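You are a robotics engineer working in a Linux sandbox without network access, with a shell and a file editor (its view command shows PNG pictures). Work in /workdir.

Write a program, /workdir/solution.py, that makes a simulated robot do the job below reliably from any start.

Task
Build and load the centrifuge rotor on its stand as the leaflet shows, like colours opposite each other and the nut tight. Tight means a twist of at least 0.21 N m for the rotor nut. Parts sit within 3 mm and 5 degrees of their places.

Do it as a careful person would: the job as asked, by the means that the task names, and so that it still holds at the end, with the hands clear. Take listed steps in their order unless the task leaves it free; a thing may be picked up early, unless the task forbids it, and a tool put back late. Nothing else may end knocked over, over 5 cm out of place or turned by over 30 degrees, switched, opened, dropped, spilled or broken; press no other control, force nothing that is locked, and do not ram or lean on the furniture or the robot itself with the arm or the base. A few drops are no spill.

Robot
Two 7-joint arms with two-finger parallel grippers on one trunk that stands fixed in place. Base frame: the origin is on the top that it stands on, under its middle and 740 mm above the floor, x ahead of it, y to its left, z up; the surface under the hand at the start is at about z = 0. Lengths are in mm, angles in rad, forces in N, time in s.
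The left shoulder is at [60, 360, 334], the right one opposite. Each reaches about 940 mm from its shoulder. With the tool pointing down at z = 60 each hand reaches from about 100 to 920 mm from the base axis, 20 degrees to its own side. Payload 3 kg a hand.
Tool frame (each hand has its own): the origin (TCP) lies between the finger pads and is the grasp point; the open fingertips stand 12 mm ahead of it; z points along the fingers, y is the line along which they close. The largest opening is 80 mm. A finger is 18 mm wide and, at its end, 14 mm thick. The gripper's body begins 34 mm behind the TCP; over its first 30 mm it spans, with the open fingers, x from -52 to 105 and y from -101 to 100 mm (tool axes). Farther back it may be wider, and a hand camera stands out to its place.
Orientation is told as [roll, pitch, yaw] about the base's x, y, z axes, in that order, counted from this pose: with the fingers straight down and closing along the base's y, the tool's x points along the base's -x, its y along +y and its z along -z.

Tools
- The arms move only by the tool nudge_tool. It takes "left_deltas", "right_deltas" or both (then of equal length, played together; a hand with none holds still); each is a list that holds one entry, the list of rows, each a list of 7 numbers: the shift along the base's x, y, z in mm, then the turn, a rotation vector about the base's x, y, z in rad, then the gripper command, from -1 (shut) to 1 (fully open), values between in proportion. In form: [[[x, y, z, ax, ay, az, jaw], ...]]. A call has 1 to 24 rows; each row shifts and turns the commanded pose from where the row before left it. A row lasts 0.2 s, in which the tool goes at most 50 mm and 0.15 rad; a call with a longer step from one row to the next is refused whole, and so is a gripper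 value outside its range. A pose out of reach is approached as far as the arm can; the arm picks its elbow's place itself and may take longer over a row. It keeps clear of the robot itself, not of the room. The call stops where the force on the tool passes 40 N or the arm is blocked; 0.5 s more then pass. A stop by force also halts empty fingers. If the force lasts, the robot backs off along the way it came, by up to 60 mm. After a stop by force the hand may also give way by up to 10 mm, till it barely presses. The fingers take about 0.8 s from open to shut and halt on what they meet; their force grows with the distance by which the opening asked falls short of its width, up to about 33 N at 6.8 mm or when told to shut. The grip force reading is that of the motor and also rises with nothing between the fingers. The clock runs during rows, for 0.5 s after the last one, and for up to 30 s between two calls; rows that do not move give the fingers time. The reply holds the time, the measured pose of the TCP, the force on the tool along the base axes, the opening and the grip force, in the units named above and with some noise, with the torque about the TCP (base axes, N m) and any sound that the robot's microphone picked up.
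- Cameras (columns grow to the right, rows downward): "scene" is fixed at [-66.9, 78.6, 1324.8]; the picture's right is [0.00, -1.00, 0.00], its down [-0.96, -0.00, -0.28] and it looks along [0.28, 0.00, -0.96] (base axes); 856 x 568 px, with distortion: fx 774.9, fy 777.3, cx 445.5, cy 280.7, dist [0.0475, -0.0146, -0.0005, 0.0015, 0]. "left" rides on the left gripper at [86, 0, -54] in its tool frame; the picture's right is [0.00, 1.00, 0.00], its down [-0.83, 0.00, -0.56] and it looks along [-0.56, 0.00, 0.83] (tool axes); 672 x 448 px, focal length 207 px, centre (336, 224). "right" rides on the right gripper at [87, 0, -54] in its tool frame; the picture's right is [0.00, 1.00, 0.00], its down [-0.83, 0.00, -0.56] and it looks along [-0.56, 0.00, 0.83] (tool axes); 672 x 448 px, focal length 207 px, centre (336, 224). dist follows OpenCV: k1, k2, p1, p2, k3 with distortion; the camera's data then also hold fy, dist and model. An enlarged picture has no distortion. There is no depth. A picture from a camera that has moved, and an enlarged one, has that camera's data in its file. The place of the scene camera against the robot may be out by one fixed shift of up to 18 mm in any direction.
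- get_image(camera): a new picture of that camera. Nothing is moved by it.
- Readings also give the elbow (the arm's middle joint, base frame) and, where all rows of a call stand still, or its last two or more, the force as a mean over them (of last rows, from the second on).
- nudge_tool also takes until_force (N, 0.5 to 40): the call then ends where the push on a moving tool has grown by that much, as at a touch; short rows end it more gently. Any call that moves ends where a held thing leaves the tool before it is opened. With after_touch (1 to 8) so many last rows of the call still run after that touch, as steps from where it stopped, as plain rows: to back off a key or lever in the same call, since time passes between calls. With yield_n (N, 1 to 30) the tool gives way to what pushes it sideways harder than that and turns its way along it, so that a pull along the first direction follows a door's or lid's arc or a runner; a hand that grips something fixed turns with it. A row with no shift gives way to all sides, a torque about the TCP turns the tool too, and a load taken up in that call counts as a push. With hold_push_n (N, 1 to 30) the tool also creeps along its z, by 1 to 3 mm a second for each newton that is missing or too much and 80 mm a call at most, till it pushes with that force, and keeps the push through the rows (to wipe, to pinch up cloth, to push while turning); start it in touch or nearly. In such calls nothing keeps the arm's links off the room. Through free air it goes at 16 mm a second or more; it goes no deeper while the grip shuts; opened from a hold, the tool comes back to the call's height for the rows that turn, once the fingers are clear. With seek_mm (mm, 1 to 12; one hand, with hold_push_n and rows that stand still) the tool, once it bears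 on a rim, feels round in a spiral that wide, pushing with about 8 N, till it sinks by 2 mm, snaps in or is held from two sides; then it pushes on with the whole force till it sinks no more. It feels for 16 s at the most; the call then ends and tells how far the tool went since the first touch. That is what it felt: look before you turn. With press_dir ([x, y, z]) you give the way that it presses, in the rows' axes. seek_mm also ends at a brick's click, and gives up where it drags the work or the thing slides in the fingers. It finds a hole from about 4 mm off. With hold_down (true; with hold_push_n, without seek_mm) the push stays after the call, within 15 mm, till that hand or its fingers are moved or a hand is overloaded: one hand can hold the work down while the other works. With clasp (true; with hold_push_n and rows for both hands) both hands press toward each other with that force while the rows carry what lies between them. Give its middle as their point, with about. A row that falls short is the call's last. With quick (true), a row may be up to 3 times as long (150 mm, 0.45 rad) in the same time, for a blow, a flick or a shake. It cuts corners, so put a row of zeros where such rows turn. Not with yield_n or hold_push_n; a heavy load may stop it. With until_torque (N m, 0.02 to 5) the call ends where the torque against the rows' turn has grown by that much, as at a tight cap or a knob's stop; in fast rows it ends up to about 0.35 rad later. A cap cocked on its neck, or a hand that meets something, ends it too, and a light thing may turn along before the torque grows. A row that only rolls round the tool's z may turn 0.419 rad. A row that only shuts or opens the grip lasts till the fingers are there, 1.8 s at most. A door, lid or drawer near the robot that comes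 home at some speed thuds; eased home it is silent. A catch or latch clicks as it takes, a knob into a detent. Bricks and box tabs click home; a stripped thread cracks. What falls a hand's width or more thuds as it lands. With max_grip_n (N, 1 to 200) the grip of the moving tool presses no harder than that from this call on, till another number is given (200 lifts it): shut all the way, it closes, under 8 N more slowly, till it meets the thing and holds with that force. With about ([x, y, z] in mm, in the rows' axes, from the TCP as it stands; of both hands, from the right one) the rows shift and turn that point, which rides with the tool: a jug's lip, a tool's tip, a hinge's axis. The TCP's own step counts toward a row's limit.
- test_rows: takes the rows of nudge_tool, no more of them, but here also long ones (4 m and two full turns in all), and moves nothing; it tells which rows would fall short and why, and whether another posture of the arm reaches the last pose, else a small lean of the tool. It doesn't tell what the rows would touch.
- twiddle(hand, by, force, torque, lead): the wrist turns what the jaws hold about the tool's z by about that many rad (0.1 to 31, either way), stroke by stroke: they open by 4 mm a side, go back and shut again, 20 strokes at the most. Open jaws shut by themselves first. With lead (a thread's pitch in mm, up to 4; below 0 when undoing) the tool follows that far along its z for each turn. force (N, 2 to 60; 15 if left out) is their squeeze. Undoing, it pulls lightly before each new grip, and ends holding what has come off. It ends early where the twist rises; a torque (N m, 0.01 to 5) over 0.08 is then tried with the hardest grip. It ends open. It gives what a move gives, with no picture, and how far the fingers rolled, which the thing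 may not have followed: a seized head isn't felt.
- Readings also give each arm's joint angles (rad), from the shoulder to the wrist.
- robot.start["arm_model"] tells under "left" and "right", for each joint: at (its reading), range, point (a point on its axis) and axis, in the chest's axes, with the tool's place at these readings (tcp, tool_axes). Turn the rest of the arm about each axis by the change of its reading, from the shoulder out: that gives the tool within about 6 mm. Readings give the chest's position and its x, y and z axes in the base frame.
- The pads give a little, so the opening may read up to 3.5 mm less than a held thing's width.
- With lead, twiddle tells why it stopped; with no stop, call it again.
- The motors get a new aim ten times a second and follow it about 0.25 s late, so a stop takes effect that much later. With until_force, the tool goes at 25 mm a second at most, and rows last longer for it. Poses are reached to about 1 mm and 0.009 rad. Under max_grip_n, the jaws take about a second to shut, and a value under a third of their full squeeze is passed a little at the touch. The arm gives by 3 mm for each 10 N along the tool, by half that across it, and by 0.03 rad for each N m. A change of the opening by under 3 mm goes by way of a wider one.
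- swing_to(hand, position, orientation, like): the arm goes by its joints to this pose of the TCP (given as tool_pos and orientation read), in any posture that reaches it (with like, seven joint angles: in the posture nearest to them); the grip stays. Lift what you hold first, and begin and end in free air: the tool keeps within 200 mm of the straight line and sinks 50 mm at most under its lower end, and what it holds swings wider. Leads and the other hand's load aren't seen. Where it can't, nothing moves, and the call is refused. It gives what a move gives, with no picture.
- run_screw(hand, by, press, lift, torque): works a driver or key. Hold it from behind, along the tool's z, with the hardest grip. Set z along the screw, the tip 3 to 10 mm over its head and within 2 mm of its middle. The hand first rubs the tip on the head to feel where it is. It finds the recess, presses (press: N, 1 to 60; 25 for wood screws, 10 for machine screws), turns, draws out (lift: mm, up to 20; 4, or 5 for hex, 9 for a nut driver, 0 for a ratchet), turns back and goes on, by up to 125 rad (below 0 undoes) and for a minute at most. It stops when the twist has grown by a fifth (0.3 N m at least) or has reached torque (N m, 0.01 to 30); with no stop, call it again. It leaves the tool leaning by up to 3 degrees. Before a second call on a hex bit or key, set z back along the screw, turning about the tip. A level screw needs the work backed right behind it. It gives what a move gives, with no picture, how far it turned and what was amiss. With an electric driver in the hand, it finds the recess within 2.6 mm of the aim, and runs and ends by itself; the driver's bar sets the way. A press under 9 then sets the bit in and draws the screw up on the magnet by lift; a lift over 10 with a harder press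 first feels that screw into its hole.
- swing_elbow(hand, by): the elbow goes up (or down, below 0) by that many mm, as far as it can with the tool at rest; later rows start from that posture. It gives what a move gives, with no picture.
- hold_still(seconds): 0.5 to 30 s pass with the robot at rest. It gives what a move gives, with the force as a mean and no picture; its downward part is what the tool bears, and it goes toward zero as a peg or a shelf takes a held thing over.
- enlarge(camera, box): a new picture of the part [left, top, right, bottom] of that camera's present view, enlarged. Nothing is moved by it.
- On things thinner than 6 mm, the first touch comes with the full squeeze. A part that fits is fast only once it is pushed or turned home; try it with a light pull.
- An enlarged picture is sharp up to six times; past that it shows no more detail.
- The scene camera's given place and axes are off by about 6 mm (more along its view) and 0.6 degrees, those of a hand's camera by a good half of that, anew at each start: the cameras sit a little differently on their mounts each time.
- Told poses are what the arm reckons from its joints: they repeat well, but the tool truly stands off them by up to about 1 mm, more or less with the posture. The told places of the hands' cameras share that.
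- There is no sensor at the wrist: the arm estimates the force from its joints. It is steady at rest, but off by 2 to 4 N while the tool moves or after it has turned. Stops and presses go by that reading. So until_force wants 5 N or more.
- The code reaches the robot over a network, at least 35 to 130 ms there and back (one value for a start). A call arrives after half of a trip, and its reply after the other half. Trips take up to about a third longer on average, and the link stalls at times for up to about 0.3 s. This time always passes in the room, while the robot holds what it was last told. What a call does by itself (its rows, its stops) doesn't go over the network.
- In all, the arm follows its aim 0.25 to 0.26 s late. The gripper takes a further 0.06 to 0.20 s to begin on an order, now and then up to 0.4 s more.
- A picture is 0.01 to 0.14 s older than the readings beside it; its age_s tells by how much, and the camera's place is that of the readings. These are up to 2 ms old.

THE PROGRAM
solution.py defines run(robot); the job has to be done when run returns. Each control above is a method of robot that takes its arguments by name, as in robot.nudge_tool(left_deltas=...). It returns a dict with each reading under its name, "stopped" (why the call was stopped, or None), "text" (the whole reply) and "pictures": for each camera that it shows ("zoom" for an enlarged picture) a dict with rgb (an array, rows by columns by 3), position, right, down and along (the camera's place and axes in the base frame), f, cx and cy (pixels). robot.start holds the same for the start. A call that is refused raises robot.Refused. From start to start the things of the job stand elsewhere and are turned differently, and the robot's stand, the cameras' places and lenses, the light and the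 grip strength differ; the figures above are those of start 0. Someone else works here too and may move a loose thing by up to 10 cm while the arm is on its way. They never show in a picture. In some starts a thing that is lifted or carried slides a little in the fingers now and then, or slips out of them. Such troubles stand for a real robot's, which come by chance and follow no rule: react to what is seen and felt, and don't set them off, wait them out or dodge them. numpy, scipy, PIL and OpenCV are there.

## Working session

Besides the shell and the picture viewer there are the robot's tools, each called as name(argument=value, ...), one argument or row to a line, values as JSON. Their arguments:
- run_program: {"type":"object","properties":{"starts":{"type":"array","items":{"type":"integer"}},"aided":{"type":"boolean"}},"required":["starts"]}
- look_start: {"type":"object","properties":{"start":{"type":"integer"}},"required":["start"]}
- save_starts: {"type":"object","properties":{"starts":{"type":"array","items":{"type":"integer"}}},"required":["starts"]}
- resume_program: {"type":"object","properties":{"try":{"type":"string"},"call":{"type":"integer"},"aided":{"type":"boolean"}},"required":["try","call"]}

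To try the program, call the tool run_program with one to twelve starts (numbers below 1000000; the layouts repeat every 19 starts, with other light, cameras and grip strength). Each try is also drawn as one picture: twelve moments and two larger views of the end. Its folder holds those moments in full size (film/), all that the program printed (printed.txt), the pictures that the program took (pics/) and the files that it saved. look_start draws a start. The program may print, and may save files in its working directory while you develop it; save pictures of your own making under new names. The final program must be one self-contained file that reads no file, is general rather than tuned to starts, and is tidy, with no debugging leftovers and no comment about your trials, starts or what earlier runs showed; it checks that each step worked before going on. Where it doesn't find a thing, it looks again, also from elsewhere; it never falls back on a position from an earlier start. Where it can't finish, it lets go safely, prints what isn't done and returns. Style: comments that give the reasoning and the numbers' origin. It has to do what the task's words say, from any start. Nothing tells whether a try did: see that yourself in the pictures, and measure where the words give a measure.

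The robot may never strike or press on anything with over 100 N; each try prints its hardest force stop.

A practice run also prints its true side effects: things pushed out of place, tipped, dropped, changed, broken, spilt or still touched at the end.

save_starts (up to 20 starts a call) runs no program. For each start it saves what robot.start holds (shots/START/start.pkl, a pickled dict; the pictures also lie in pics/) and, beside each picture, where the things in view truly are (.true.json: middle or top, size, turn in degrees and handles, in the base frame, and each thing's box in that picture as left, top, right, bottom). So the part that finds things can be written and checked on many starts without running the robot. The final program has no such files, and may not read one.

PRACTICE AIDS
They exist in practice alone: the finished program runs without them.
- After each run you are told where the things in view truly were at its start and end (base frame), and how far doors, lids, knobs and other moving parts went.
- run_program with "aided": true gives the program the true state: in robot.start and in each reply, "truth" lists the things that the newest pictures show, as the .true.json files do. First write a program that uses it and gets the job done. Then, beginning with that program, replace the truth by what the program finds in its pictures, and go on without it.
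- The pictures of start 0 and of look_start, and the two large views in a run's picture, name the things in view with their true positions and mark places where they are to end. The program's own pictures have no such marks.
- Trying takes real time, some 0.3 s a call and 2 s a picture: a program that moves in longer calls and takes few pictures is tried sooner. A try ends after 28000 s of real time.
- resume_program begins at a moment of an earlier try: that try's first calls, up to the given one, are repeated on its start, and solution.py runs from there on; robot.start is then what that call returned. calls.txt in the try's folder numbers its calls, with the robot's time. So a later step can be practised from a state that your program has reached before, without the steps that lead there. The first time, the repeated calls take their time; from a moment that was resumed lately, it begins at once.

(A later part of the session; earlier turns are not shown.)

View /tmp/a.png

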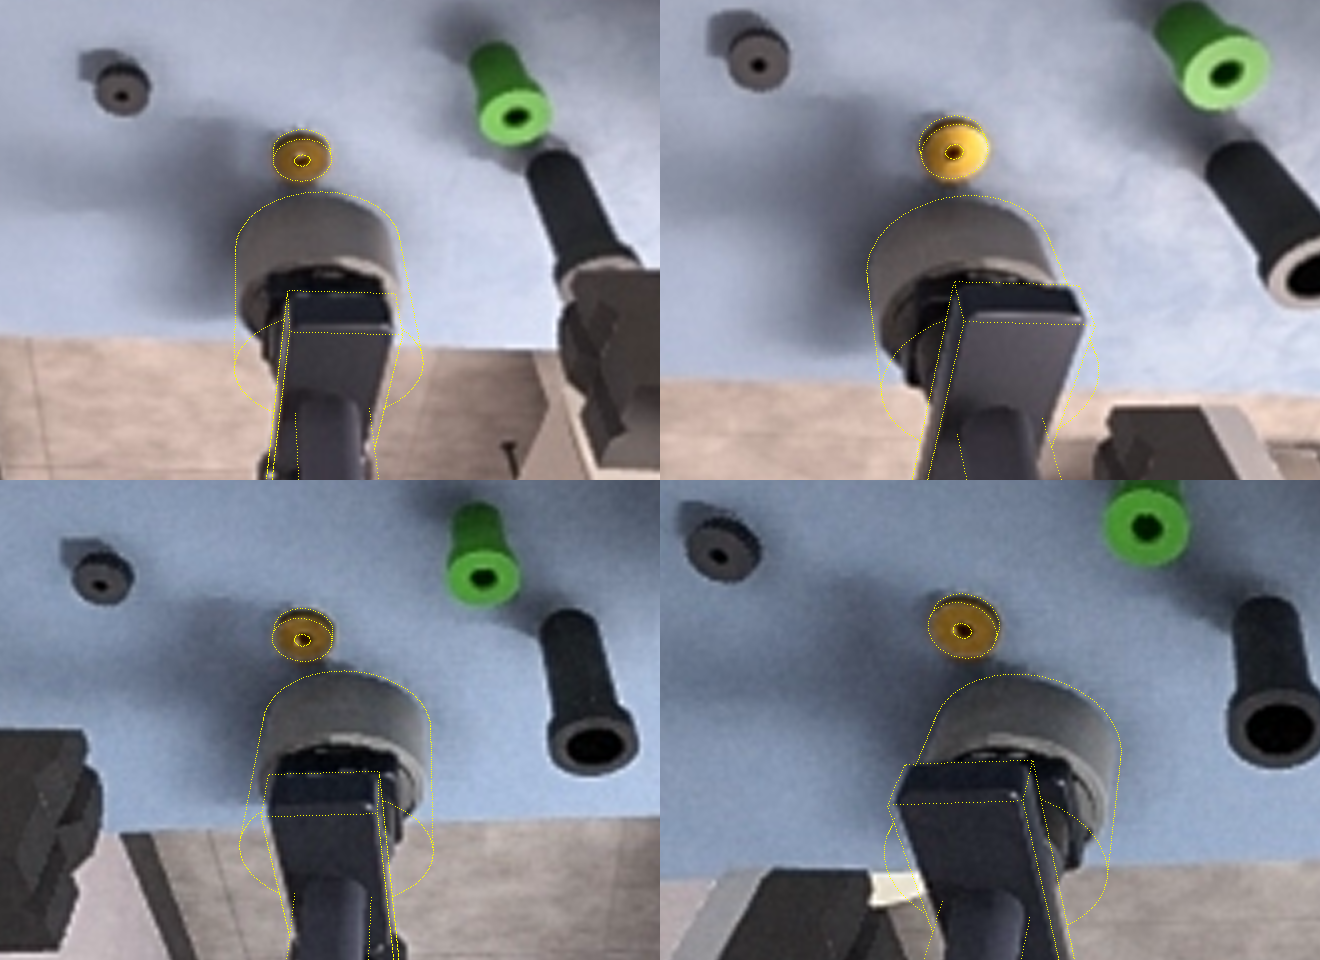

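```bash
cd /workdir && ls && wc -l src/*.py dev/*.py && cat build.sh res.sh && cat src/10_head.py src/20_shapes.py
```

```text
__pycache__
build.sh
data
dev
log.txt
mont.py
pics
res.sh
runs
shots
solution.py
src
start0
v
    73 src/10_head.py
   194 src/20_shapes.py
   178 src/30_vision.py
    77 src/40_bench.py
   185 src/45_survey.py
   249 src/50_arm.py
   158 src/60_plan.py
   447 src/70_job.py
    64 dev/70_job_collect.py
   124 dev/90_debug.py
    28 dev/col.py
    16 dev/col2.py
    32 dev/geo1.py
    53 dev/geo2.py
    20 dev/geo3.py
    17 dev/geo4.py
    15 dev/geo5.py
     8 dev/geo6.py
    11 dev/geo7.py
    25 dev/k1.py
    58 dev/kin.py
    12 dev/load.py
     9 dev/n1.py
    38 dev/off.py
    21 dev/replay.py
    12 dev/shapes.py
    18 dev/sumr.py
    10 dev/t_dbg.py
     9 dev/t_mask.py
    20 dev/t_spot.py
    14 dev/top.py
    36 dev/tune.py
   172 dev/vis.py
    39 dev/x.py
  2442 total
#!/bin/sh
cd /workdir; if [ "$1" = final ]; then cat src/*.py > solution.py; else cat src/*.py dev/90_debug.py $2 > solution.py; fi; python3 -m py_compile solution.py
#!/bin/sh
# res.sh state.pkl [experiment.py]
cd /workdir; python3 -c "
import base64,sys
open('/tmp/res.py','w').write('\nimport base64\n_RESUME=base64.b64decode(%r)\n'%base64.b64encode(open('$1','rb').read())+(open('$2').read() if '$2' else ''))"
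./build.sh dbg /tmp/res.py
"""Build and load the centrifuge rotor in the leaflet's order.

The leaflet: yoke on the spindle's square, washer, nut, four buckets, two red adapters opposite
each other, two green adapters, and the two capped tubes in the red adapters.

The hand cameras survey the bench and are calibrated on the rotor stand. Every part is then found
by fitting its drawn outline to enlarged pictures: before it is gripped, in the fingers above its
seat, and again once it is let go. Lengths are in mm, angles in rad, forces in N, all in the base
frame unless a comment says otherwise.
"""
import collections
import contextlib
import copy
import functools
import itertools

import cv2
import numpy as np
from scipy import ndimage
from scipy.optimize import least_squares
from scipy.spatial.transform import Rotation

X, Y, UP = np.eye(3)
YAWS = np.radians(np.arange(0, 360, 15))


class Setback(Exception):
    """A step went wrong in a way that a new look and another try may mend."""


def turn(vector):
    """Rotation matrix of a rotation vector (or of a stack of them)."""
    vector = np.asarray(vector, float)
    return Rotation.from_rotvec(vector.reshape(-1, 3)).as_matrix().reshape(*vector.shape, 3)


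def turn_between(old, new):
    """Rotation vector that takes the axes `old` to the axes `new`."""
    change = new @ np.swapaxes(old, -1, -2)
    return Rotation.from_matrix(change.reshape(-1, 3, 3)).as_rotvec().reshape(change.shape[:-1])


def apply(matrix, vector):
    return (matrix @ vector[..., None])[..., 0]


def length(v):
    return np.linalg.norm(v, axis=-1)


def unit(v):
    return v / np.maximum(length(v), 1e-9)[..., None]


def bearing(v):
    return np.arctan2(v[..., 1], v[..., 0])


def wrap(angle, period=2 * np.pi):
    return (angle + period / 2) % period - period / 2


def lean(axis):
    """Angle between a direction and straight up."""
    return np.arccos(np.clip(axis[..., 2], -1, 1))


def tool_axes(yaw, pitch=0.0):
    """Axes of a tool that points down, pitched about its closing line and then turned by yaw."""
    yaw, pitch = np.asarray(yaw, float)[..., None], np.asarray(pitch, float)[..., None]
    return turn(yaw * UP) @ turn(pitch * Y) @ np.diag([-1.0, 1.0, -1.0])


# ------------------------------------------------------------------------------------------------
# Shapes: what the parts look like from a given eye, and how much room they take
# ------------------------------------------------------------------------------------------------

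def segment(a, b, pitch):
    """Points and tangents along a straight edge."""
    a, b = np.array(a, float), np.array(b, float)
    count = max(2, int(length(b - a) / pitch))
    return a + np.outer((np.arange(count) + 0.5) / count, b - a), np.tile(unit(b - a), (count, 1))


def rod(a, b, radius, spacing):
    """Balls (x, y, z, radius) strung from a to b."""
    a, b = np.array(a, float), np.array(b, float)
    centres = np.linspace(a, b, int(np.ceil(length(b - a) / spacing)) + 1)
    return np.column_stack([centres, np.full(len(centres), radius)])


class Lathe:
    """A turned solid. profile runs (radius, z) up the outside; `drawn` numbers the corners that show as circles."""
    hollow = False

    def __init__(self, profile, drawn, at=(0, 0)):
        self.profile, self.drawn, self.at = np.array(profile, float), drawn, np.array([*at, 0.0])
        # The section as a bitmap of 1/8 mm cells, shaved by 1/4 mm so that no face hides its own edge.
        self.low = self.profile[:, 1].min() - 1
        cells = np.round((self.profile - [0, self.low]) * 8).astype(np.int32)
        section = cv2.fillPoly(np.zeros(cells.max(0)[::-1] + 8, np.uint8), [cells], 1)
        self.section = cv2.erode(section, np.ones((5, 5), np.uint8)) > 0

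    def holds(self, points):
        p = points - self.at
        column = np.minimum((np.hypot(p[..., 0], p[..., 1]) * 8).astype(int), self.section.shape[1] - 1)
        row = np.clip(((p[..., 2] - self.low) * 8).astype(int), 0, self.section.shape[0] - 1)
        return self.section[row, column]

    def edges(self, eye, pitch):
        for radius, z in self.profile[list(self.drawn)]:
            angle = np.linspace(0, 2 * np.pi, max(32, int(2 * np.pi * radius / pitch)), endpoint=False)
            out = np.column_stack([np.cos(angle), np.sin(angle), 0 * angle])
            yield self.at + radius * out + z * UP, np.cross(UP, out)
        # A rising stretch of the profile shows the two lines where the sight grazes it.
        eye = eye - self.at
        for (r0, z0), (r1, z1) in zip(self.profile, self.profile[1:]):
            if z1 - z0 > 4:
                cosine = (r0 + (r1 - r0) * (eye[2] - z0) / (z1 - z0)) / length(eye[:2])
                for angle in bearing(eye) + np.arccos(cosine) * np.array([1, -1]) if abs(cosine) < 1 else ():
                    out = np.array([np.cos(angle), np.sin(angle), 0])
                    yield segment(self.at + r0 * out + z0 * UP, self.at + r1 * out + z1 * UP, pitch)


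class Block:
    """A box, or with `hollow` a square hole. Its top edges are drawn, with `sides` the upright ones too."""

    def __init__(self, low, high, hollow=False, sides=False):
        self.low, self.high, self.hollow, self.sides = np.array(low, float), np.array(high, float), hollow, sides

    def holds(self, points):
        shave = -0.25 if self.hollow else 0.25
        return np.all((points > self.low + shave) & (points < self.high - shave), -1)

    def edges(self, eye, pitch):
        (x0, y0, z0), (x1, y1, z1) = self.low, self.high
        corners = [(x0, y0), (x1, y0), (x1, y1), (x0, y1)]
        for a, b in zip(corners, corners[1:] + corners[:1]):
            yield segment((*a, z1), (*b, z1), pitch)
            if self.sides:
                yield segment((*a, z0), (*b, z0), pitch)
                yield segment((*a, z0), (*a, z1), pitch)


class Kind:
    """A kind of part, drawn upright with its foot at the origin.

    radius is that of the round at its top, where it is gripped, and hold the TCP's height in that
    grip. hull lists cylinders (x, y, radius, z0, z1) that cover it. levels are the heights at which
    the survey looks for its colour, and rest is how far over the bench its foot is while loose.
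    A square one fits in four turns only. crisp is the share of its outline that is as drawn.
    One that can topple has a slope: that of its axis when it lies on its shank and its top round.
    """

    def __init__(self, name, colour, solids, height, radius, hold=None, hull=None, levels=None,
                 rest=0, square=False, reach=None, crisp=1.0, slope=None):
        self.name, self.colour, self.solids = name, colour, solids
        self.height, self.radius, self.hold = height, radius, hold
        self.hull, self.levels = hull or [(0, 0, radius, 0, height)], levels or [height]
        self.rest, self.square, self.reach = rest, square, reach or radius
        self.crisp, self.slope = crisp, slope


def cup(name, colour, height, radius, shank, foot, bore):
    """Buckets and adapters: a shank with a chamfered foot under a flange 12 mm high."""
    profile = [(0, 0), (shank - foot, 0), (shank, foot), (shank, height - 11.7), (radius, height - 11.7),
               (radius, height), (bore + 1.5, height), (bore, height - 1.5), (bore, 2), (0, 2)]
    return Kind(name, colour, [Lathe(profile, (2, 4, 5, 7))], height, radius, height + 2,
                [(0, 0, shank, 0, height), (0, 0, radius, height - 12, height)], [6, height / 2, height],
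                slope=(radius - shank) / (height - 11.7 - foot))


# All sizes are measured in enlarged pictures of the kit from several sides. Each hold leaves the
# fingertips just above the face that the part comes to rest on.
RINGS = 63 * np.array([X, Y, -X, -Y])
STAND = Kind("stand", "teal",
             [Block((-70, -70, 0), (70, 70, 12)), Block((-7, -7, 100), (7, 7, 119), sides=True),
              Lathe([(0, 11), (22, 11), (22, 23), (14, 30), (14, 100), (0, 100)], (2, 4)),
              Lathe([(0, 119), (4, 119), (4, 144.5), (3, 146), (0, 146)], (3,))], 146, 4, None,
             [(0, 0, 22, 0, 30), (0, 0, 14, 0, 100), (0, 0, 10, 0, 122), (0, 0, 4, 0, 146)], [11],
             square=True, reach=100)
YOKE = Kind("yoke", "grey",
            [Block((-41, -11, 0), (41, 11, 10)), Block((-11, -41, 0), (11, 41, 10)),
             Lathe([(0, 0), (18.8, 0), (18.8, 28), (0, 28)], (2,))]
            + [Lathe([(18.5, 0), (25, 0), (25, 10), (20, 10), (18.5, 8.5)], (2, 4), ring[:2]) for ring in RINGS]
            + [Block((-7.15, -7.15, 0), (7.15, 7.15, 28), hollow=True)], 28, 19, 25,
            [(0, 0, 19, 0, 28)] + [(*(share * ring[:2]), r, 0, 10) for ring in RINGS for share, r in ((0.5, 14), (1, 25))],
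            [10], square=True, reach=88)
WASHER = Kind("washer", "gold", [Lathe([(4.5, 0), (16.83, 0), (16.83, 8), (4.5, 8)], (1, 2, 3))], 8, 17, 13.5)
NUT = Kind("nut", "black", [Lathe([(4.3, 0), (11, 0), (11, 4.7), (14.8, 4.7), (14.8, 16), (4.3, 16)], (3, 4, 5))],
           16, 15, 16, crisp=0.65)  # the knurl's flutes aren't drawn
BUCKET = cup("bucket", "black", 85, 22.35, 17.4, 4.2, 14.45)
RED = cup("red adapter", "red", 46, 17.4, 14, 1.8, 9.1)
GREEN = cup("green adapter", "green", 46, 17.4, 14, 1.8, 6.1)
TUBE = Kind("tube", "purple",
            [Lathe([(0, 0), (2.7, 0), (8, 22), (8.2, 108.5), (10.85, 108.5), (10.85, 119.5), (0, 119.5)], (1, 4, 5))],
            120, 11, 116, [(0, 0, 8.5, 0, 120), (0, 0, 11, 108, 120)], [115],
            rest=4, slope=0.03, crisp=0.8)  # the clear body hardly shows


def screen(*blocks):
    """A kind of thing that matters only in what it hides."""
    return Kind("screen", None, blocks, 0, 0)


class Part:
    """A thing of some kind at a pose; position is the middle of its foot."""

    def __init__(self, kind, position, axes=np.eye(3)):
        self.kind, self.position, self.axes = kind, np.array(position, float), np.array(axes, float)

    def at(self, points):
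        return self.position + np.asarray(points, float) @ self.axes.T

    @property
    def top(self):
        return self.at(self.kind.height * UP)

    @property
    def yaw(self):
        return bearing(self.axes[:, 0])

    @property
    def lying(self):
        return lean(self.axes[:, 2]) > 1

    def moved(self, twist, pivot):
        rotation = turn(twist[3:])
        return Part(self.kind, pivot + rotation @ (self.position - pivot) + twist[:3], rotation @ self.axes)

    def holds(self, points):
        p = (points - self.position) @ self.axes
        inside = np.zeros(p.shape[:-1], bool)
        for solid in self.kind.solids:
            inside = inside & ~solid.holds(p) if solid.hollow else inside | solid.holds(p)
        return inside

    def corners(self):
        """Points round the part, to frame a picture of it."""
        reach = self.kind.reach
        return self.at([(reach * np.cos(a), reach * np.sin(a), 0) for a in np.arange(8) * np.pi / 4]
                       + [(self.kind.radius * np.cos(a), self.kind.radius * np.sin(a), self.kind.height)
                          for a in np.arange(8) * np.pi / 4])

    def balls(self):
        """Balls that cover the part, near enough for a check of the way."""
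        strings = [rod(self.at((x, y, min(z0 + r / 2, z1))), self.at((x, y, max(z1 - r / 2, z0))), r, r)
                   if z1 - z0 > r else
                   np.vstack([rod(self.at((x + dx, y + dy, (z0 + z1) / 2)), self.at((x - dx, y - dy, (z0 + z1) / 2)),
                                  (z1 - z0) / 2 + 1, r) for dx, dy in (r - 4) * np.array([(1, 0), (0, 1), (.7, .7), (.7, -.7)])])
                   for x, y, r, z0, z1 in self.kind.hull]
        return np.vstack(strings)

    def outline(self, view, others=(), pitch=1.5):
        """Points and tangents, in the part's own axes, of the edges that show in a view."""
        eye = (view.eye - self.position) @ self.axes
        edges = [edge for solid in self.kind.solids for edge in solid.edges(eye, pitch)]
        points, tangents = (np.vstack(column) for column in zip(*edges))
        world = self.at(points)
        steps = np.concatenate([np.arange(0.4, 6, 0.8), np.arange(6, 180, 2.5)])
        sight = world[:, None] + unit(view.eye - world)[:, None] * steps[:, None]
        shown = view.shows(view.project(world))
        for part in (self, *others):
            shown[shown] = ~part.holds(sight[shown]).any(1)
        return points[shown], tangents[shown]
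```

```bash
cd /workdir && cat src/70_job.py
```

```text
# ------------------------------------------------------------------------------------------------
# The job
# ------------------------------------------------------------------------------------------------

HOVER = 45.0      # the hand looks at a part from this far above its grip
FINGER_GAP = 8.0  # open fingers stand this far off a part
LEAD = 1.25       # the spindle's thread is M8
TIGHT = 0.45      # N m: about twice the 0.21 needed, as the wrist's estimate reads high and scatters by 0.1
LIKE = 0.35       # a fit with less likeness is not believed: true ones have 0.5 to 0.9, false ones under 0.25
TRIES = 8         # at each step

# The left hand's lookouts (x, y, yaw), 300 mm up; the right one's mirror them. The camera looks
# along the tool's -x, so yaw 0 shows the far side of the bench and a half turn the near side.
LOOKOUTS = [(420, 30, 0), (450, 330, 0), (450, 330, -3.1), (340, 60, -3.1), (235, 110, -3.1)]
PITCHES = np.radians([0, 12, -12, 24, -24, 36, -36, 48, -48])


class Step:
    """A line of the leaflet: a part of some kind goes onto a host.

    seat is the place of the part's foot in the host's axes, and entry how far it slides down to get there.
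    """

    def __init__(self, kind, host, seat, entry):
        self.kind, self.host, self.seat, self.entry = kind, host, seat, entry
        self.part = Part(kind, host.at(seat), host.axes)  # the part as it will sit
        self.tried = False  # whether a part has been brought over the seat


def leaflet(stand):
    """The steps in order. Buckets hang by their flanges; adapters are sleeves, so a tube stands on its bucket's floor."""
    yoke = Step(YOKE, stand, 100 * UP, 46)
    buckets = [Step(BUCKET, yoke.part, ring - 63 * UP, 73) for ring in RINGS]
    reds = [Step(RED, bucket.part, 51 * UP, 34) for bucket in buckets[1::2]]
    greens = [Step(GREEN, bucket.part, 51 * UP, 34) for bucket in buckets[::2]]
    tubes = [Step(TUBE, red.part, -45 * UP, 91) for red in reds]
    return [yoke, Step(WASHER, yoke.part, 28 * UP, 18), Step(NUT, yoke.part, 36 * UP, 10),
            *buckets, *reds, *greens, *tubes]


def spin(part, angle):
    """The freedom to turn about the upright, for the parts on which it shows."""
    return turns(angle * UP) if part.kind.square or part.lying else []


def hand_room(bench, kind, positions, axes, without, rise):
    """Least distance of the opened hand from other things, at each pose and on the way straight up."""
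    fingers = finger_balls(2 * (kind.radius + FINGER_GAP))
    gaps = []
    for height in np.arange(0, rise + 1, 12):
        at = positions + height * UP
        gaps += [bench.gap(carried(GRIPPER, at, axes), GRIPPER[:, 3]),
                 bench.gap(carried(fingers, at, axes), fingers[:, 3], without, table=False)]
    return np.min(gaps, 0)


def grips(part):
    """Tool poses that grip a part by the round at its top, each with the fingers' slant to the part's axis."""
    kind, axis = part.kind, part.axes[:, 2]
    yaws = bearing(axis) + np.array([0, np.pi]) if part.lying else YAWS
    yaws, pitches = (a.ravel() for a in np.meshgrid(yaws, PITCHES))
    axes = tool_axes(yaws, pitches)
    slants = np.arccos(np.clip(-axes[:, :, 2] @ axis, -1, 1))

    def corner(angle):  # how far a leaning finger, 18 mm wide, reaches past the TCP
        return FINGERTIP * np.cos(angle) + 9 * np.abs(np.sin(angle))

    positions = part.at(np.outer(kind.hold - FINGERTIP + corner(slants), UP))
    positions[:, 2] = np.maximum(positions[:, 2], corner(pitches) + 1.5)
    return positions, axes, slants


def lift(part):
    """How far a part goes straight up: one that stands in the tubes' stand or in a seat has to clear it."""
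    return 75.0 if part.position[2] > 2 and not part.lying else HOVER


class Job:
    def __init__(self, robot):
        self.robot, self.rng, self.bench = robot, np.random.default_rng(0), Bench(robot.start)
        self.hands = left, right = Hand(robot, "left"), Hand(robot, "right")
        left.other, right.other = right, left
        self.steps = leaflet(Part(STAND, np.zeros(3)))  # those still to do; laid out anew once the stand is found
        self.rounds = 0     # of looking around
        self.busy = left    # the hand last sent somewhere
        self.source = None  # the part last picked, as it stood
        self.doubted = []   # places where a part seemed to have turned up

    # ---- getting about

    def go(self, hand, q):
        """Take one arm to a posture, with the other out of its way."""
        self.busy, other, work = hand, hand.other, hand.chain.pose(q)[0]
        parked = other.chain.parked(work)
        if parked[0] != 0 or np.abs(other.q - parked)[[1, 3, 5]].max() > 0.1:  # far off, any twist will do
            travel(other, parked, self.bench, self.rng)
        travel(hand, q, self.bench, self.rng)

    def reach(self, hand, position, axes):
        """Go to a pose above the work, to look from there. Tells whether there was room for that."""
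        room = hand_room(self.bench, YOKE, position[None], axes[None], [], 0)
        way = choose([hand], position[None, None], axes[None], worry(room, 5, 10), self.bench, self.rng)
        if way:
            self.go(hand, way.postures[0])
            hand.rest()
        return way is not None

    # ---- looking

    def look_around(self):
        """Wide pictures from all lookouts. Later rounds shift them, to see behind what hid a part."""
        views, again = [], self.rounds > 0
        self.rounds += 1
        for hand in self.hands:
            for x, y, yaw in LOOKOUTS:
                shift = self.rng.uniform(-1, 1, 3) * again
                if self.reach(hand, np.array([x + 15 * shift[0], hand.chain.side * y + 50 * shift[1], 300]),
                              tool_axes(hand.chain.side * (yaw + 0.2 * (shift[2] + abs(shift[2]))))):
                    views.append((hand, hand.wide()))
        if self.bench.stand is None:
            merit, stand = max(spot(STAND, [view for _, view in views]), key=lambda pair: pair[0], default=(0, None))
            if merit < 0.7:
                raise Setback("the rotor stand is not to be seen")
            self.bench.boxes[0][2][2] = 130  # only the spindle is higher than a tube
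            stands = [self.calibrate(hand, stand) for hand in self.hands[::-1]]
            yaw = wrap(stands[0].yaw + wrap(stands[1].yaw - stands[0].yaw, np.pi / 2) / 2, np.pi / 2)
            self.bench.stand = Part(STAND, np.mean([s.position for s in stands], 0), turn(yaw * UP))
            self.steps = leaflet(self.bench.stand)
            for hand, view in views:
                view.remount(hand.mount)
        wanted = {kind: sum(step.kind is kind for step in self.steps)
                  for kind in (YOKE, BUCKET, TUBE, RED, GREEN, WASHER, NUT)}
        survey([view for _, view in views], self.bench, wanted)

    def calibrate(self, hand, stand):
        """Find the camera's error on its mount, together with the stand's place, which is returned.

        Turning the hand over the spindle swings the camera's error round while the stand stays put.
        """
        marks, unknown, side = [], np.zeros(9), hand.chain.side

        def placed(values):
            return stand.moved(np.array([*values[6:8], 0, 0, 0, values[8]]), stand.position)

        def misses(values):  # the springs are the stated errors of a mount
            for mark in marks:
                mark.view.remount(values[:6])
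            return np.concatenate([values[:3] / 4, values[3:6] / 0.005,
                                   *(mark.misses(placed(values), 3) for mark in marks)])

        for offset, yaw in (((0, 0, 250), -2.9), ((0, 0, 178), -2.9), ((0, 0, 178), -1.7),
                            ((0, 0, 178), -0.5), ((0, 0, 178), 0.7), ((30, 70 * side, 220), 0)):
            if not self.reach(hand, placed(unknown).position + offset, tool_axes(side * yaw)):
                continue
            view = hand.zoom(placed(unknown).at([(70, 70, 0), (70, -70, 0), (-70, 70, 0), (-70, -70, 0), 146 * UP]), 12)
            seen, like = fit(placed(unknown), view, shifts(9 * X, 9 * Y, 7 * UP), fine=turns(*0.03 * np.eye(3)))
            if like > LIKE:
                marks.append(Marks(view, seen, seen.outline(view), 2))
                unknown = least_squares(misses, unknown, x_scale=[1, 1, 1, 0.005, 0.005, 0.005, 1, 1, 0.01]).x
                hand.mount = unknown[:6]
        if len(marks) < 4:
            raise Setback(f"the {hand.name} camera could not be calibrated")
        return placed(unknown)

    def examine(self, hand, part, freedoms, fine=(), margin=8):
        """A part as a close picture shows it, or None if it isn't there."""
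        others = [hand.fingers(), *self.bench.screens(part)]
        if hand.held and hand.held.kind is not part.kind:
            others.append(hand.load())
        seen, like = fit(part, hand.zoom(part.corners(), margin), freedoms, others, fine=fine)
        return seen if like > LIKE else None

    def sightings(self, hand, step):
        """What is in a seat or just above it (None for nothing), as seen from one side after another."""
        raised = step.part.moved(np.array([0, 0, 3, 0, 0, 0]), step.part.top)
        for yaw in (-0.4, -2.0, -3.1):
            if self.reach(hand, step.part.top + 70 * UP, tool_axes(hand.chain.side * yaw)):
                yield self.examine(hand, raised, shifts(3 * X, 3 * Y, 8 * UP), spin(raised, 0.03))

    # ---- picking

    def plan_pick(self, part, bench):
        """The best way to grip a part, or None. Upright fingers are best, and the nut's twiddle needs them."""
        positions, axes, slants = grips(part)
        hanging = axes[:, :, 0] @ part.axes[:, 2] < -0.55  # with the part upright the camera would hang below it
        extra = (4 * worry(hand_room(bench, part.kind, positions, axes, [part], lift(part)), 3, 22)
                 + (slants > 0.1) * (8 if part.kind is NUT else 1.5) + 4 * slants + 3 * hanging)
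        stations = positions[:, None] + np.outer([HOVER, 0, lift(part)], UP)
        return choose(self.hands, stations, axes, np.where(slants < 1.6, extra, np.inf), bench, self.rng)

    def grip(self, part, way):
        """Go to a part, see exactly where it is and shut the fingers on it."""
        hand, kind = way.hand, part.kind
        self.go(hand, way.postures[0])
        hand.jaws(2 * (kind.radius + FINGER_GAP))
        news = [p for p in strangers(hand.wide(), self.bench, part.position)
                if all(length(p.position - place) > 15 for place in self.doubted)]
        self.doubted += [p.position for p in news]
        play, angle = (15, 0.35) if part.lying else (8, 0.08)  # how far the survey may be out
        seen = None if news else self.examine(hand, part, shifts(play * X, play * Y) + spin(part, angle), margin=play)
        if seen is None:
            self.bench.missed += [] if news else [part.top]
            raise Setback(f"things have been moved near the {kind.name}")
        position, axes, _ = (options[way.number] for options in grips(seen))
        hand.move(position + (2 * kind.radius + 10 if part.lying else kind.height - kind.hold + 22) * UP, axes)
        stopped = hand.glide(position, axes, step=8, until_force=8)
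        if stopped and length(hand.position - position) > 2.5:
            raise Setback(f"the fingers met something beside the {kind.name}")
        hand.jaws(0)
        if not -4.5 < hand.width - 2 * kind.radius < 1.5:
            raise Setback(f"the fingers did not close on the {kind.name}")
        hand.take(seen)

    def pick(self, parts):
        """Grip and lift the first of these loose parts that a hand can get at. Returns the hand."""
        for part in parts:
            way = self.plan_pick(part, self.bench)
            if way:
                self.grip(part, way)
                self.bench.loose.remove(part)
                self.source = way.hand.load()
                way.hand.move(way.hand.position + lift(part) * UP, step=12)
                return way.hand
            self.bench.missed.append(part.top)
        raise Setback("no such part is to be seen where a hand can get at it")

    # ---- placing

    def plan_put(self, hand, place, yaws, rise, without, axes=np.eye(3)):
        """The best way to a place for the held part, from `rise` above it, among these turns of it; or None."""
        positions, tools = hand.pose_for(place, turn(np.outer(yaws, UP)) @ axes)
        extra = 4 * worry(hand_room(self.bench, hand.held.kind, positions, tools, without, rise), 2, 15)
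        return choose([hand], np.stack([positions + rise * UP, positions], 1), tools, extra, self.bench, self.rng)

    def check_grip(self, hand):
        """Measure how the held part sits: it may have slid or swung between the pads."""
        hand.rest()
        y, load = hand.axes[:, 1], hand.load()
        for play in (1, 3):
            seen = self.examine(hand, load, shifts(3 * play * np.cross(y, UP), y, 5 * play * UP) + turns(0.1 * play * y),
                                spin(load, 0.03), 8 * play)
            if seen:
                return hand.take(seen)
        raise Setback(f"the {load.kind.name} is not in the fingers as it was")

    def lower(self, hand, height, pace):
        """Slide the held part down till the tool is at this height. Tells whether it got there.

        An edge that catches is tried once more, slowly, before the hand feels round for the hole.
        """
        for attempt in range(3):
            if attempt == 2:
                self.seek(hand)
            hand.glide(hand.position + (height - 1 - hand.position[2]) * UP, step=1.5 if attempt else pace,
                       until_force=10)
            if hand.position[2] < height + 2:
                return True
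        return False

    def seek(self, hand):
        hand.rows(np.zeros((2, 6)), hold_push_n=10, seek_mm=3, press_dir=[0, 0, -1])

    def insert(self, hand, step):
        """Bring the held part into its seat, the nut onto the first turn of its thread.

        Returns False, with nothing moved, if this grip doesn't allow that.
        """
        kind, host = step.kind, step.host
        yaws = host.yaw + YAWS[::6 if kind.square else 1]
        way = self.plan_put(hand, step.part.position, yaws, step.entry + 18, [host])
        if way is None or kind is NUT and lean(-hand.held.axes[:, 2]) > 0.05:
            return False
        step.tried = True
        self.go(hand, way.postures[0])
        for _ in range(3):
            self.check_grip(hand)
            seen = self.examine(hand, host, shifts(4 * X, 4 * Y), shifts(1.5 * UP) + spin(host, 0.03))
            if seen is None:
                raise Setback(f"the {host.kind.name} is not in its place")
            position, tool = hand.pose_for(seen.at(step.seat), turn((yaws[way.number] + seen.yaw - host.yaw) * UP))
            for height in step.entry + np.array([10, 6, 3] if kind in (YOKE, WASHER, NUT) else [10, 4]):
                hand.move(position + height * UP, tool)  # each stage makes up for what the last one missed
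            if kind is NUT:
                hand.glide(hand.position - 5.5 * UP, step=2, until_force=8)
                self.seek(hand)
                if hand.position[2] < position[2] + step.entry - 1:
                    return True
            elif self.lower(hand, position[2], 2.5 if step.entry < 20 else 5):
                return True
            hand.move(hand.position + (position[2] + step.entry + 18 - hand.position[2]) * UP, step=8)
        raise Setback(f"the {kind.name} does not go in")

    def tighten(self, hand, seated):
        """Run the nut down and pull it tight."""
        roll = np.concatenate([np.zeros(3), 0.3 * hand.axes[:, 2]])
        for _ in range(2):  # half a turn under a light push catches the thread, before the jaws first open
            hand.rows([roll] * 5, hold_push_n=5, until_torque=TIGHT)
        nut, hand.held = hand.load(), None
        for _ in range(8):
            reply = hand.read(self.robot.twiddle(hand=hand.name, by=15, force=30, torque=TIGHT, lead=LEAD))
            hand.opening = hand.width
            rolled = reply["fingers rolled"] * LEAD / (2 * np.pi)
            height = max(nut.position[2] - rolled - seated.position[2], 0)
            nut = self.examine(hand, Part(NUT, seated.position + height * UP), shifts(2 * X, 2 * Y, 4 * UP))
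            if nut is None:
                raise Setback("the nut is not on its thread")
            if "torque" in (reply["stopped"] or "") and nut.position[2] < seated.position[2] + 1.5:
                return
            # The strokes let the fingers creep down the nut, toward the washer.
            hand.move(hand.position + (nut.position[2] + NUT.hold - hand.position[2]) * UP)
        raise Setback("the nut does not come tight")

    def let_go(self, hand, kind):
        hand.held = None
        hand.jaws(2 * (kind.radius + FINGER_GAP))
        hand.move(hand.position + 30 * UP, step=12)

    def put_down(self, hand):
        """Stand the held part on a roomy piece of the bench that both hands reach with ease.

        Failing that it goes back as it was, and so does a tube, which can't stand by itself.
        """
        kind, ground = hand.held.kind, grid((230, -330), (450, 330))[::3, ::3]
        room = self.bench.gap(ground[..., None, :] + np.outer([10, 50, 90], UP), np.zeros(3), table=False)
        merit = np.where(room > kind.reach + 15, np.minimum(room, 120) - 0.1 * np.abs(ground[..., 1]), -1)
        places = [(Part(kind, point), YAWS) for _, _, point in peaks(merit[None], ground, 0, 80, 3) if kind is not TUBE]
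        for place, yaws in [*places, (self.source, np.zeros(1) if self.source.lying else YAWS)]:
            way = self.plan_put(hand, place.position, yaws, lift(place), [], place.axes)
            if way:
                break
        else:
            raise Setback(f"there is nowhere to put the {kind.name}")
        self.go(hand, way.postures[0])
        if not place.lying:
            with contextlib.suppress(Setback):  # the touch makes up for a height that could not be measured
                self.check_grip(hand)
        if hand.held:
            place = Part(kind, place.position, turn(yaws[way.number] * UP) @ place.axes)
            position, tool = hand.pose_for(place.position, place.axes)
            hand.move(position + (lift(place) - 10) * UP, tool)
            hand.glide(position - 2 * UP, tool, step=4, until_force=6)
            self.bench.loose.append(place)
            self.let_go(hand, kind)

    # ---- the steps

    def make_room(self):
        """Move aside each part that the growing rotor would bar the hands from, before it does."""
        for part in list(self.bench.loose):
            if part.kind in (BUCKET, RED, GREEN) and length((part.position - self.bench.stand.position)[:2]) < 200:
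                later = copy.copy(self.bench)
                turn_of = max(i for i, step in enumerate(self.steps) if step.kind is part.kind)
                later.fitted = self.bench.fitted + [step.part for step in self.steps[:turn_of]]
                later.loose = [p for p in later.loose if any(step.kind is p.kind for step in self.steps[turn_of:])]
                then = self.plan_pick(part, later)
                if then is None or then.cost > 6:  # a steep grip in a tight spot
                    now = self.plan_pick(part, self.bench)
                    if now and (then is None or now.cost < then.cost - 2):
                        self.put_down(self.pick([part]))

    def fit_in(self, step):
        """Fetch the nearest part for a step and bring it to its seat, if need be with a new grip. Returns the hand."""
        hand = self.pick(sorted(self.bench.of(step.kind), key=lambda p: length(p.position - step.part.position)))
        if not self.insert(hand, step):
            self.put_down(hand)
            hand = self.pick(self.bench.of(step.kind)[-1:])
            if not self.insert(hand, step):
                raise Setback(f"the {hand.name} hand cannot reach the seat")
        return hand

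    def do(self, step):
        seated, left = step.part, None
        if step.tried:  # an earlier try may have left its part in the seat, or caught just above it
            hand = self.hands[int(seated.position[1] < 0)]
            seen = [part for part in self.sightings(hand, step) if part]
            left = next((a for a, b in itertools.combinations(seen, 2) if length(a.top - b.top) < 2.5), None)
        if left and step.kind is NUT:
            way = self.plan_pick(left, self.bench)
            if way is None:
                raise Setback("the nut is out of reach")
            self.grip(left, way)
            hand = way.hand
        elif left and length(left.top - seated.top) < 3:
            return
        else:
            self.bench.loose += [left] if left else []
            hand = self.fit_in(step)
        if step.kind is NUT:
            self.tighten(hand, seated)
        self.let_go(hand, step.kind)
        seen = self.examine(hand, seated, shifts(3 * X, 3 * Y, 6 * UP), spin(seated, 0.03))
        if not any(part and length(part.top - seated.top) < 3
                   for part in itertools.chain([seen], self.sightings(hand, step))):
            raise Setback(f"the {step.kind.name} is not in its seat")

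    def free_hands(self):
        """Get clear of whatever the hands are at, and put down what they hold."""
        for hand in self.hands:
            if hand.held is None and hand.opening == 0:
                hand.jaws(max(hand.width + 2 * FINGER_GAP, 40))
            if hand.position[2] < 200:
                hand.glide(hand.position + (95 if hand.held else 60) * UP, step=10, until_force=15)
        for hand in self.hands:
            if hand.held:
                self.put_down(hand)

    def work(self, surveyed=False):
        """Take the steps in order. After a setback the hands are freed and the bench is surveyed anew."""
        tries = 0
        while self.steps and tries < TRIES:
            try:
                if not surveyed:
                    self.free_hands()
                    self.look_around()
                    self.make_room()
                    surveyed = True
                self.do(self.steps[0])
                self.bench.fitted.append(self.steps.pop(0).part)
                tries = 0
            except (Setback, self.robot.Refused) as trouble:
                print(f"Setback at the {self.steps[0].kind.name}: {trouble}.")
                self.bench.mishaps.append(self.busy.position)
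                tries, surveyed = tries + 1, False

    def withdraw(self):
        """End with empty hands, high over the bench."""
        for _ in range(3):
            try:
                self.free_hands()
                for hand in self.hands:
                    travel(hand, hand.chain.parked(hand.position), self.bench, self.rng)
                return
            except (Setback, self.robot.Refused) as trouble:
                print(f"Setback in drawing back: {trouble}.")


def run(robot):
    job = Job(robot)
    for hand in job.hands:  # up from the start, clear of the leaflet's top edge at 270 mm
        hand.glide(hand.position + max(330 - hand.position[2], 5) * UP, step=40)
    job.work()
    job.withdraw()
    if job.steps:
        print("Not done: " + ", ".join(step.kind.name for step in job.steps) + ".")
    else:
        print("The rotor is built and loaded, and its nut is tight.")
```

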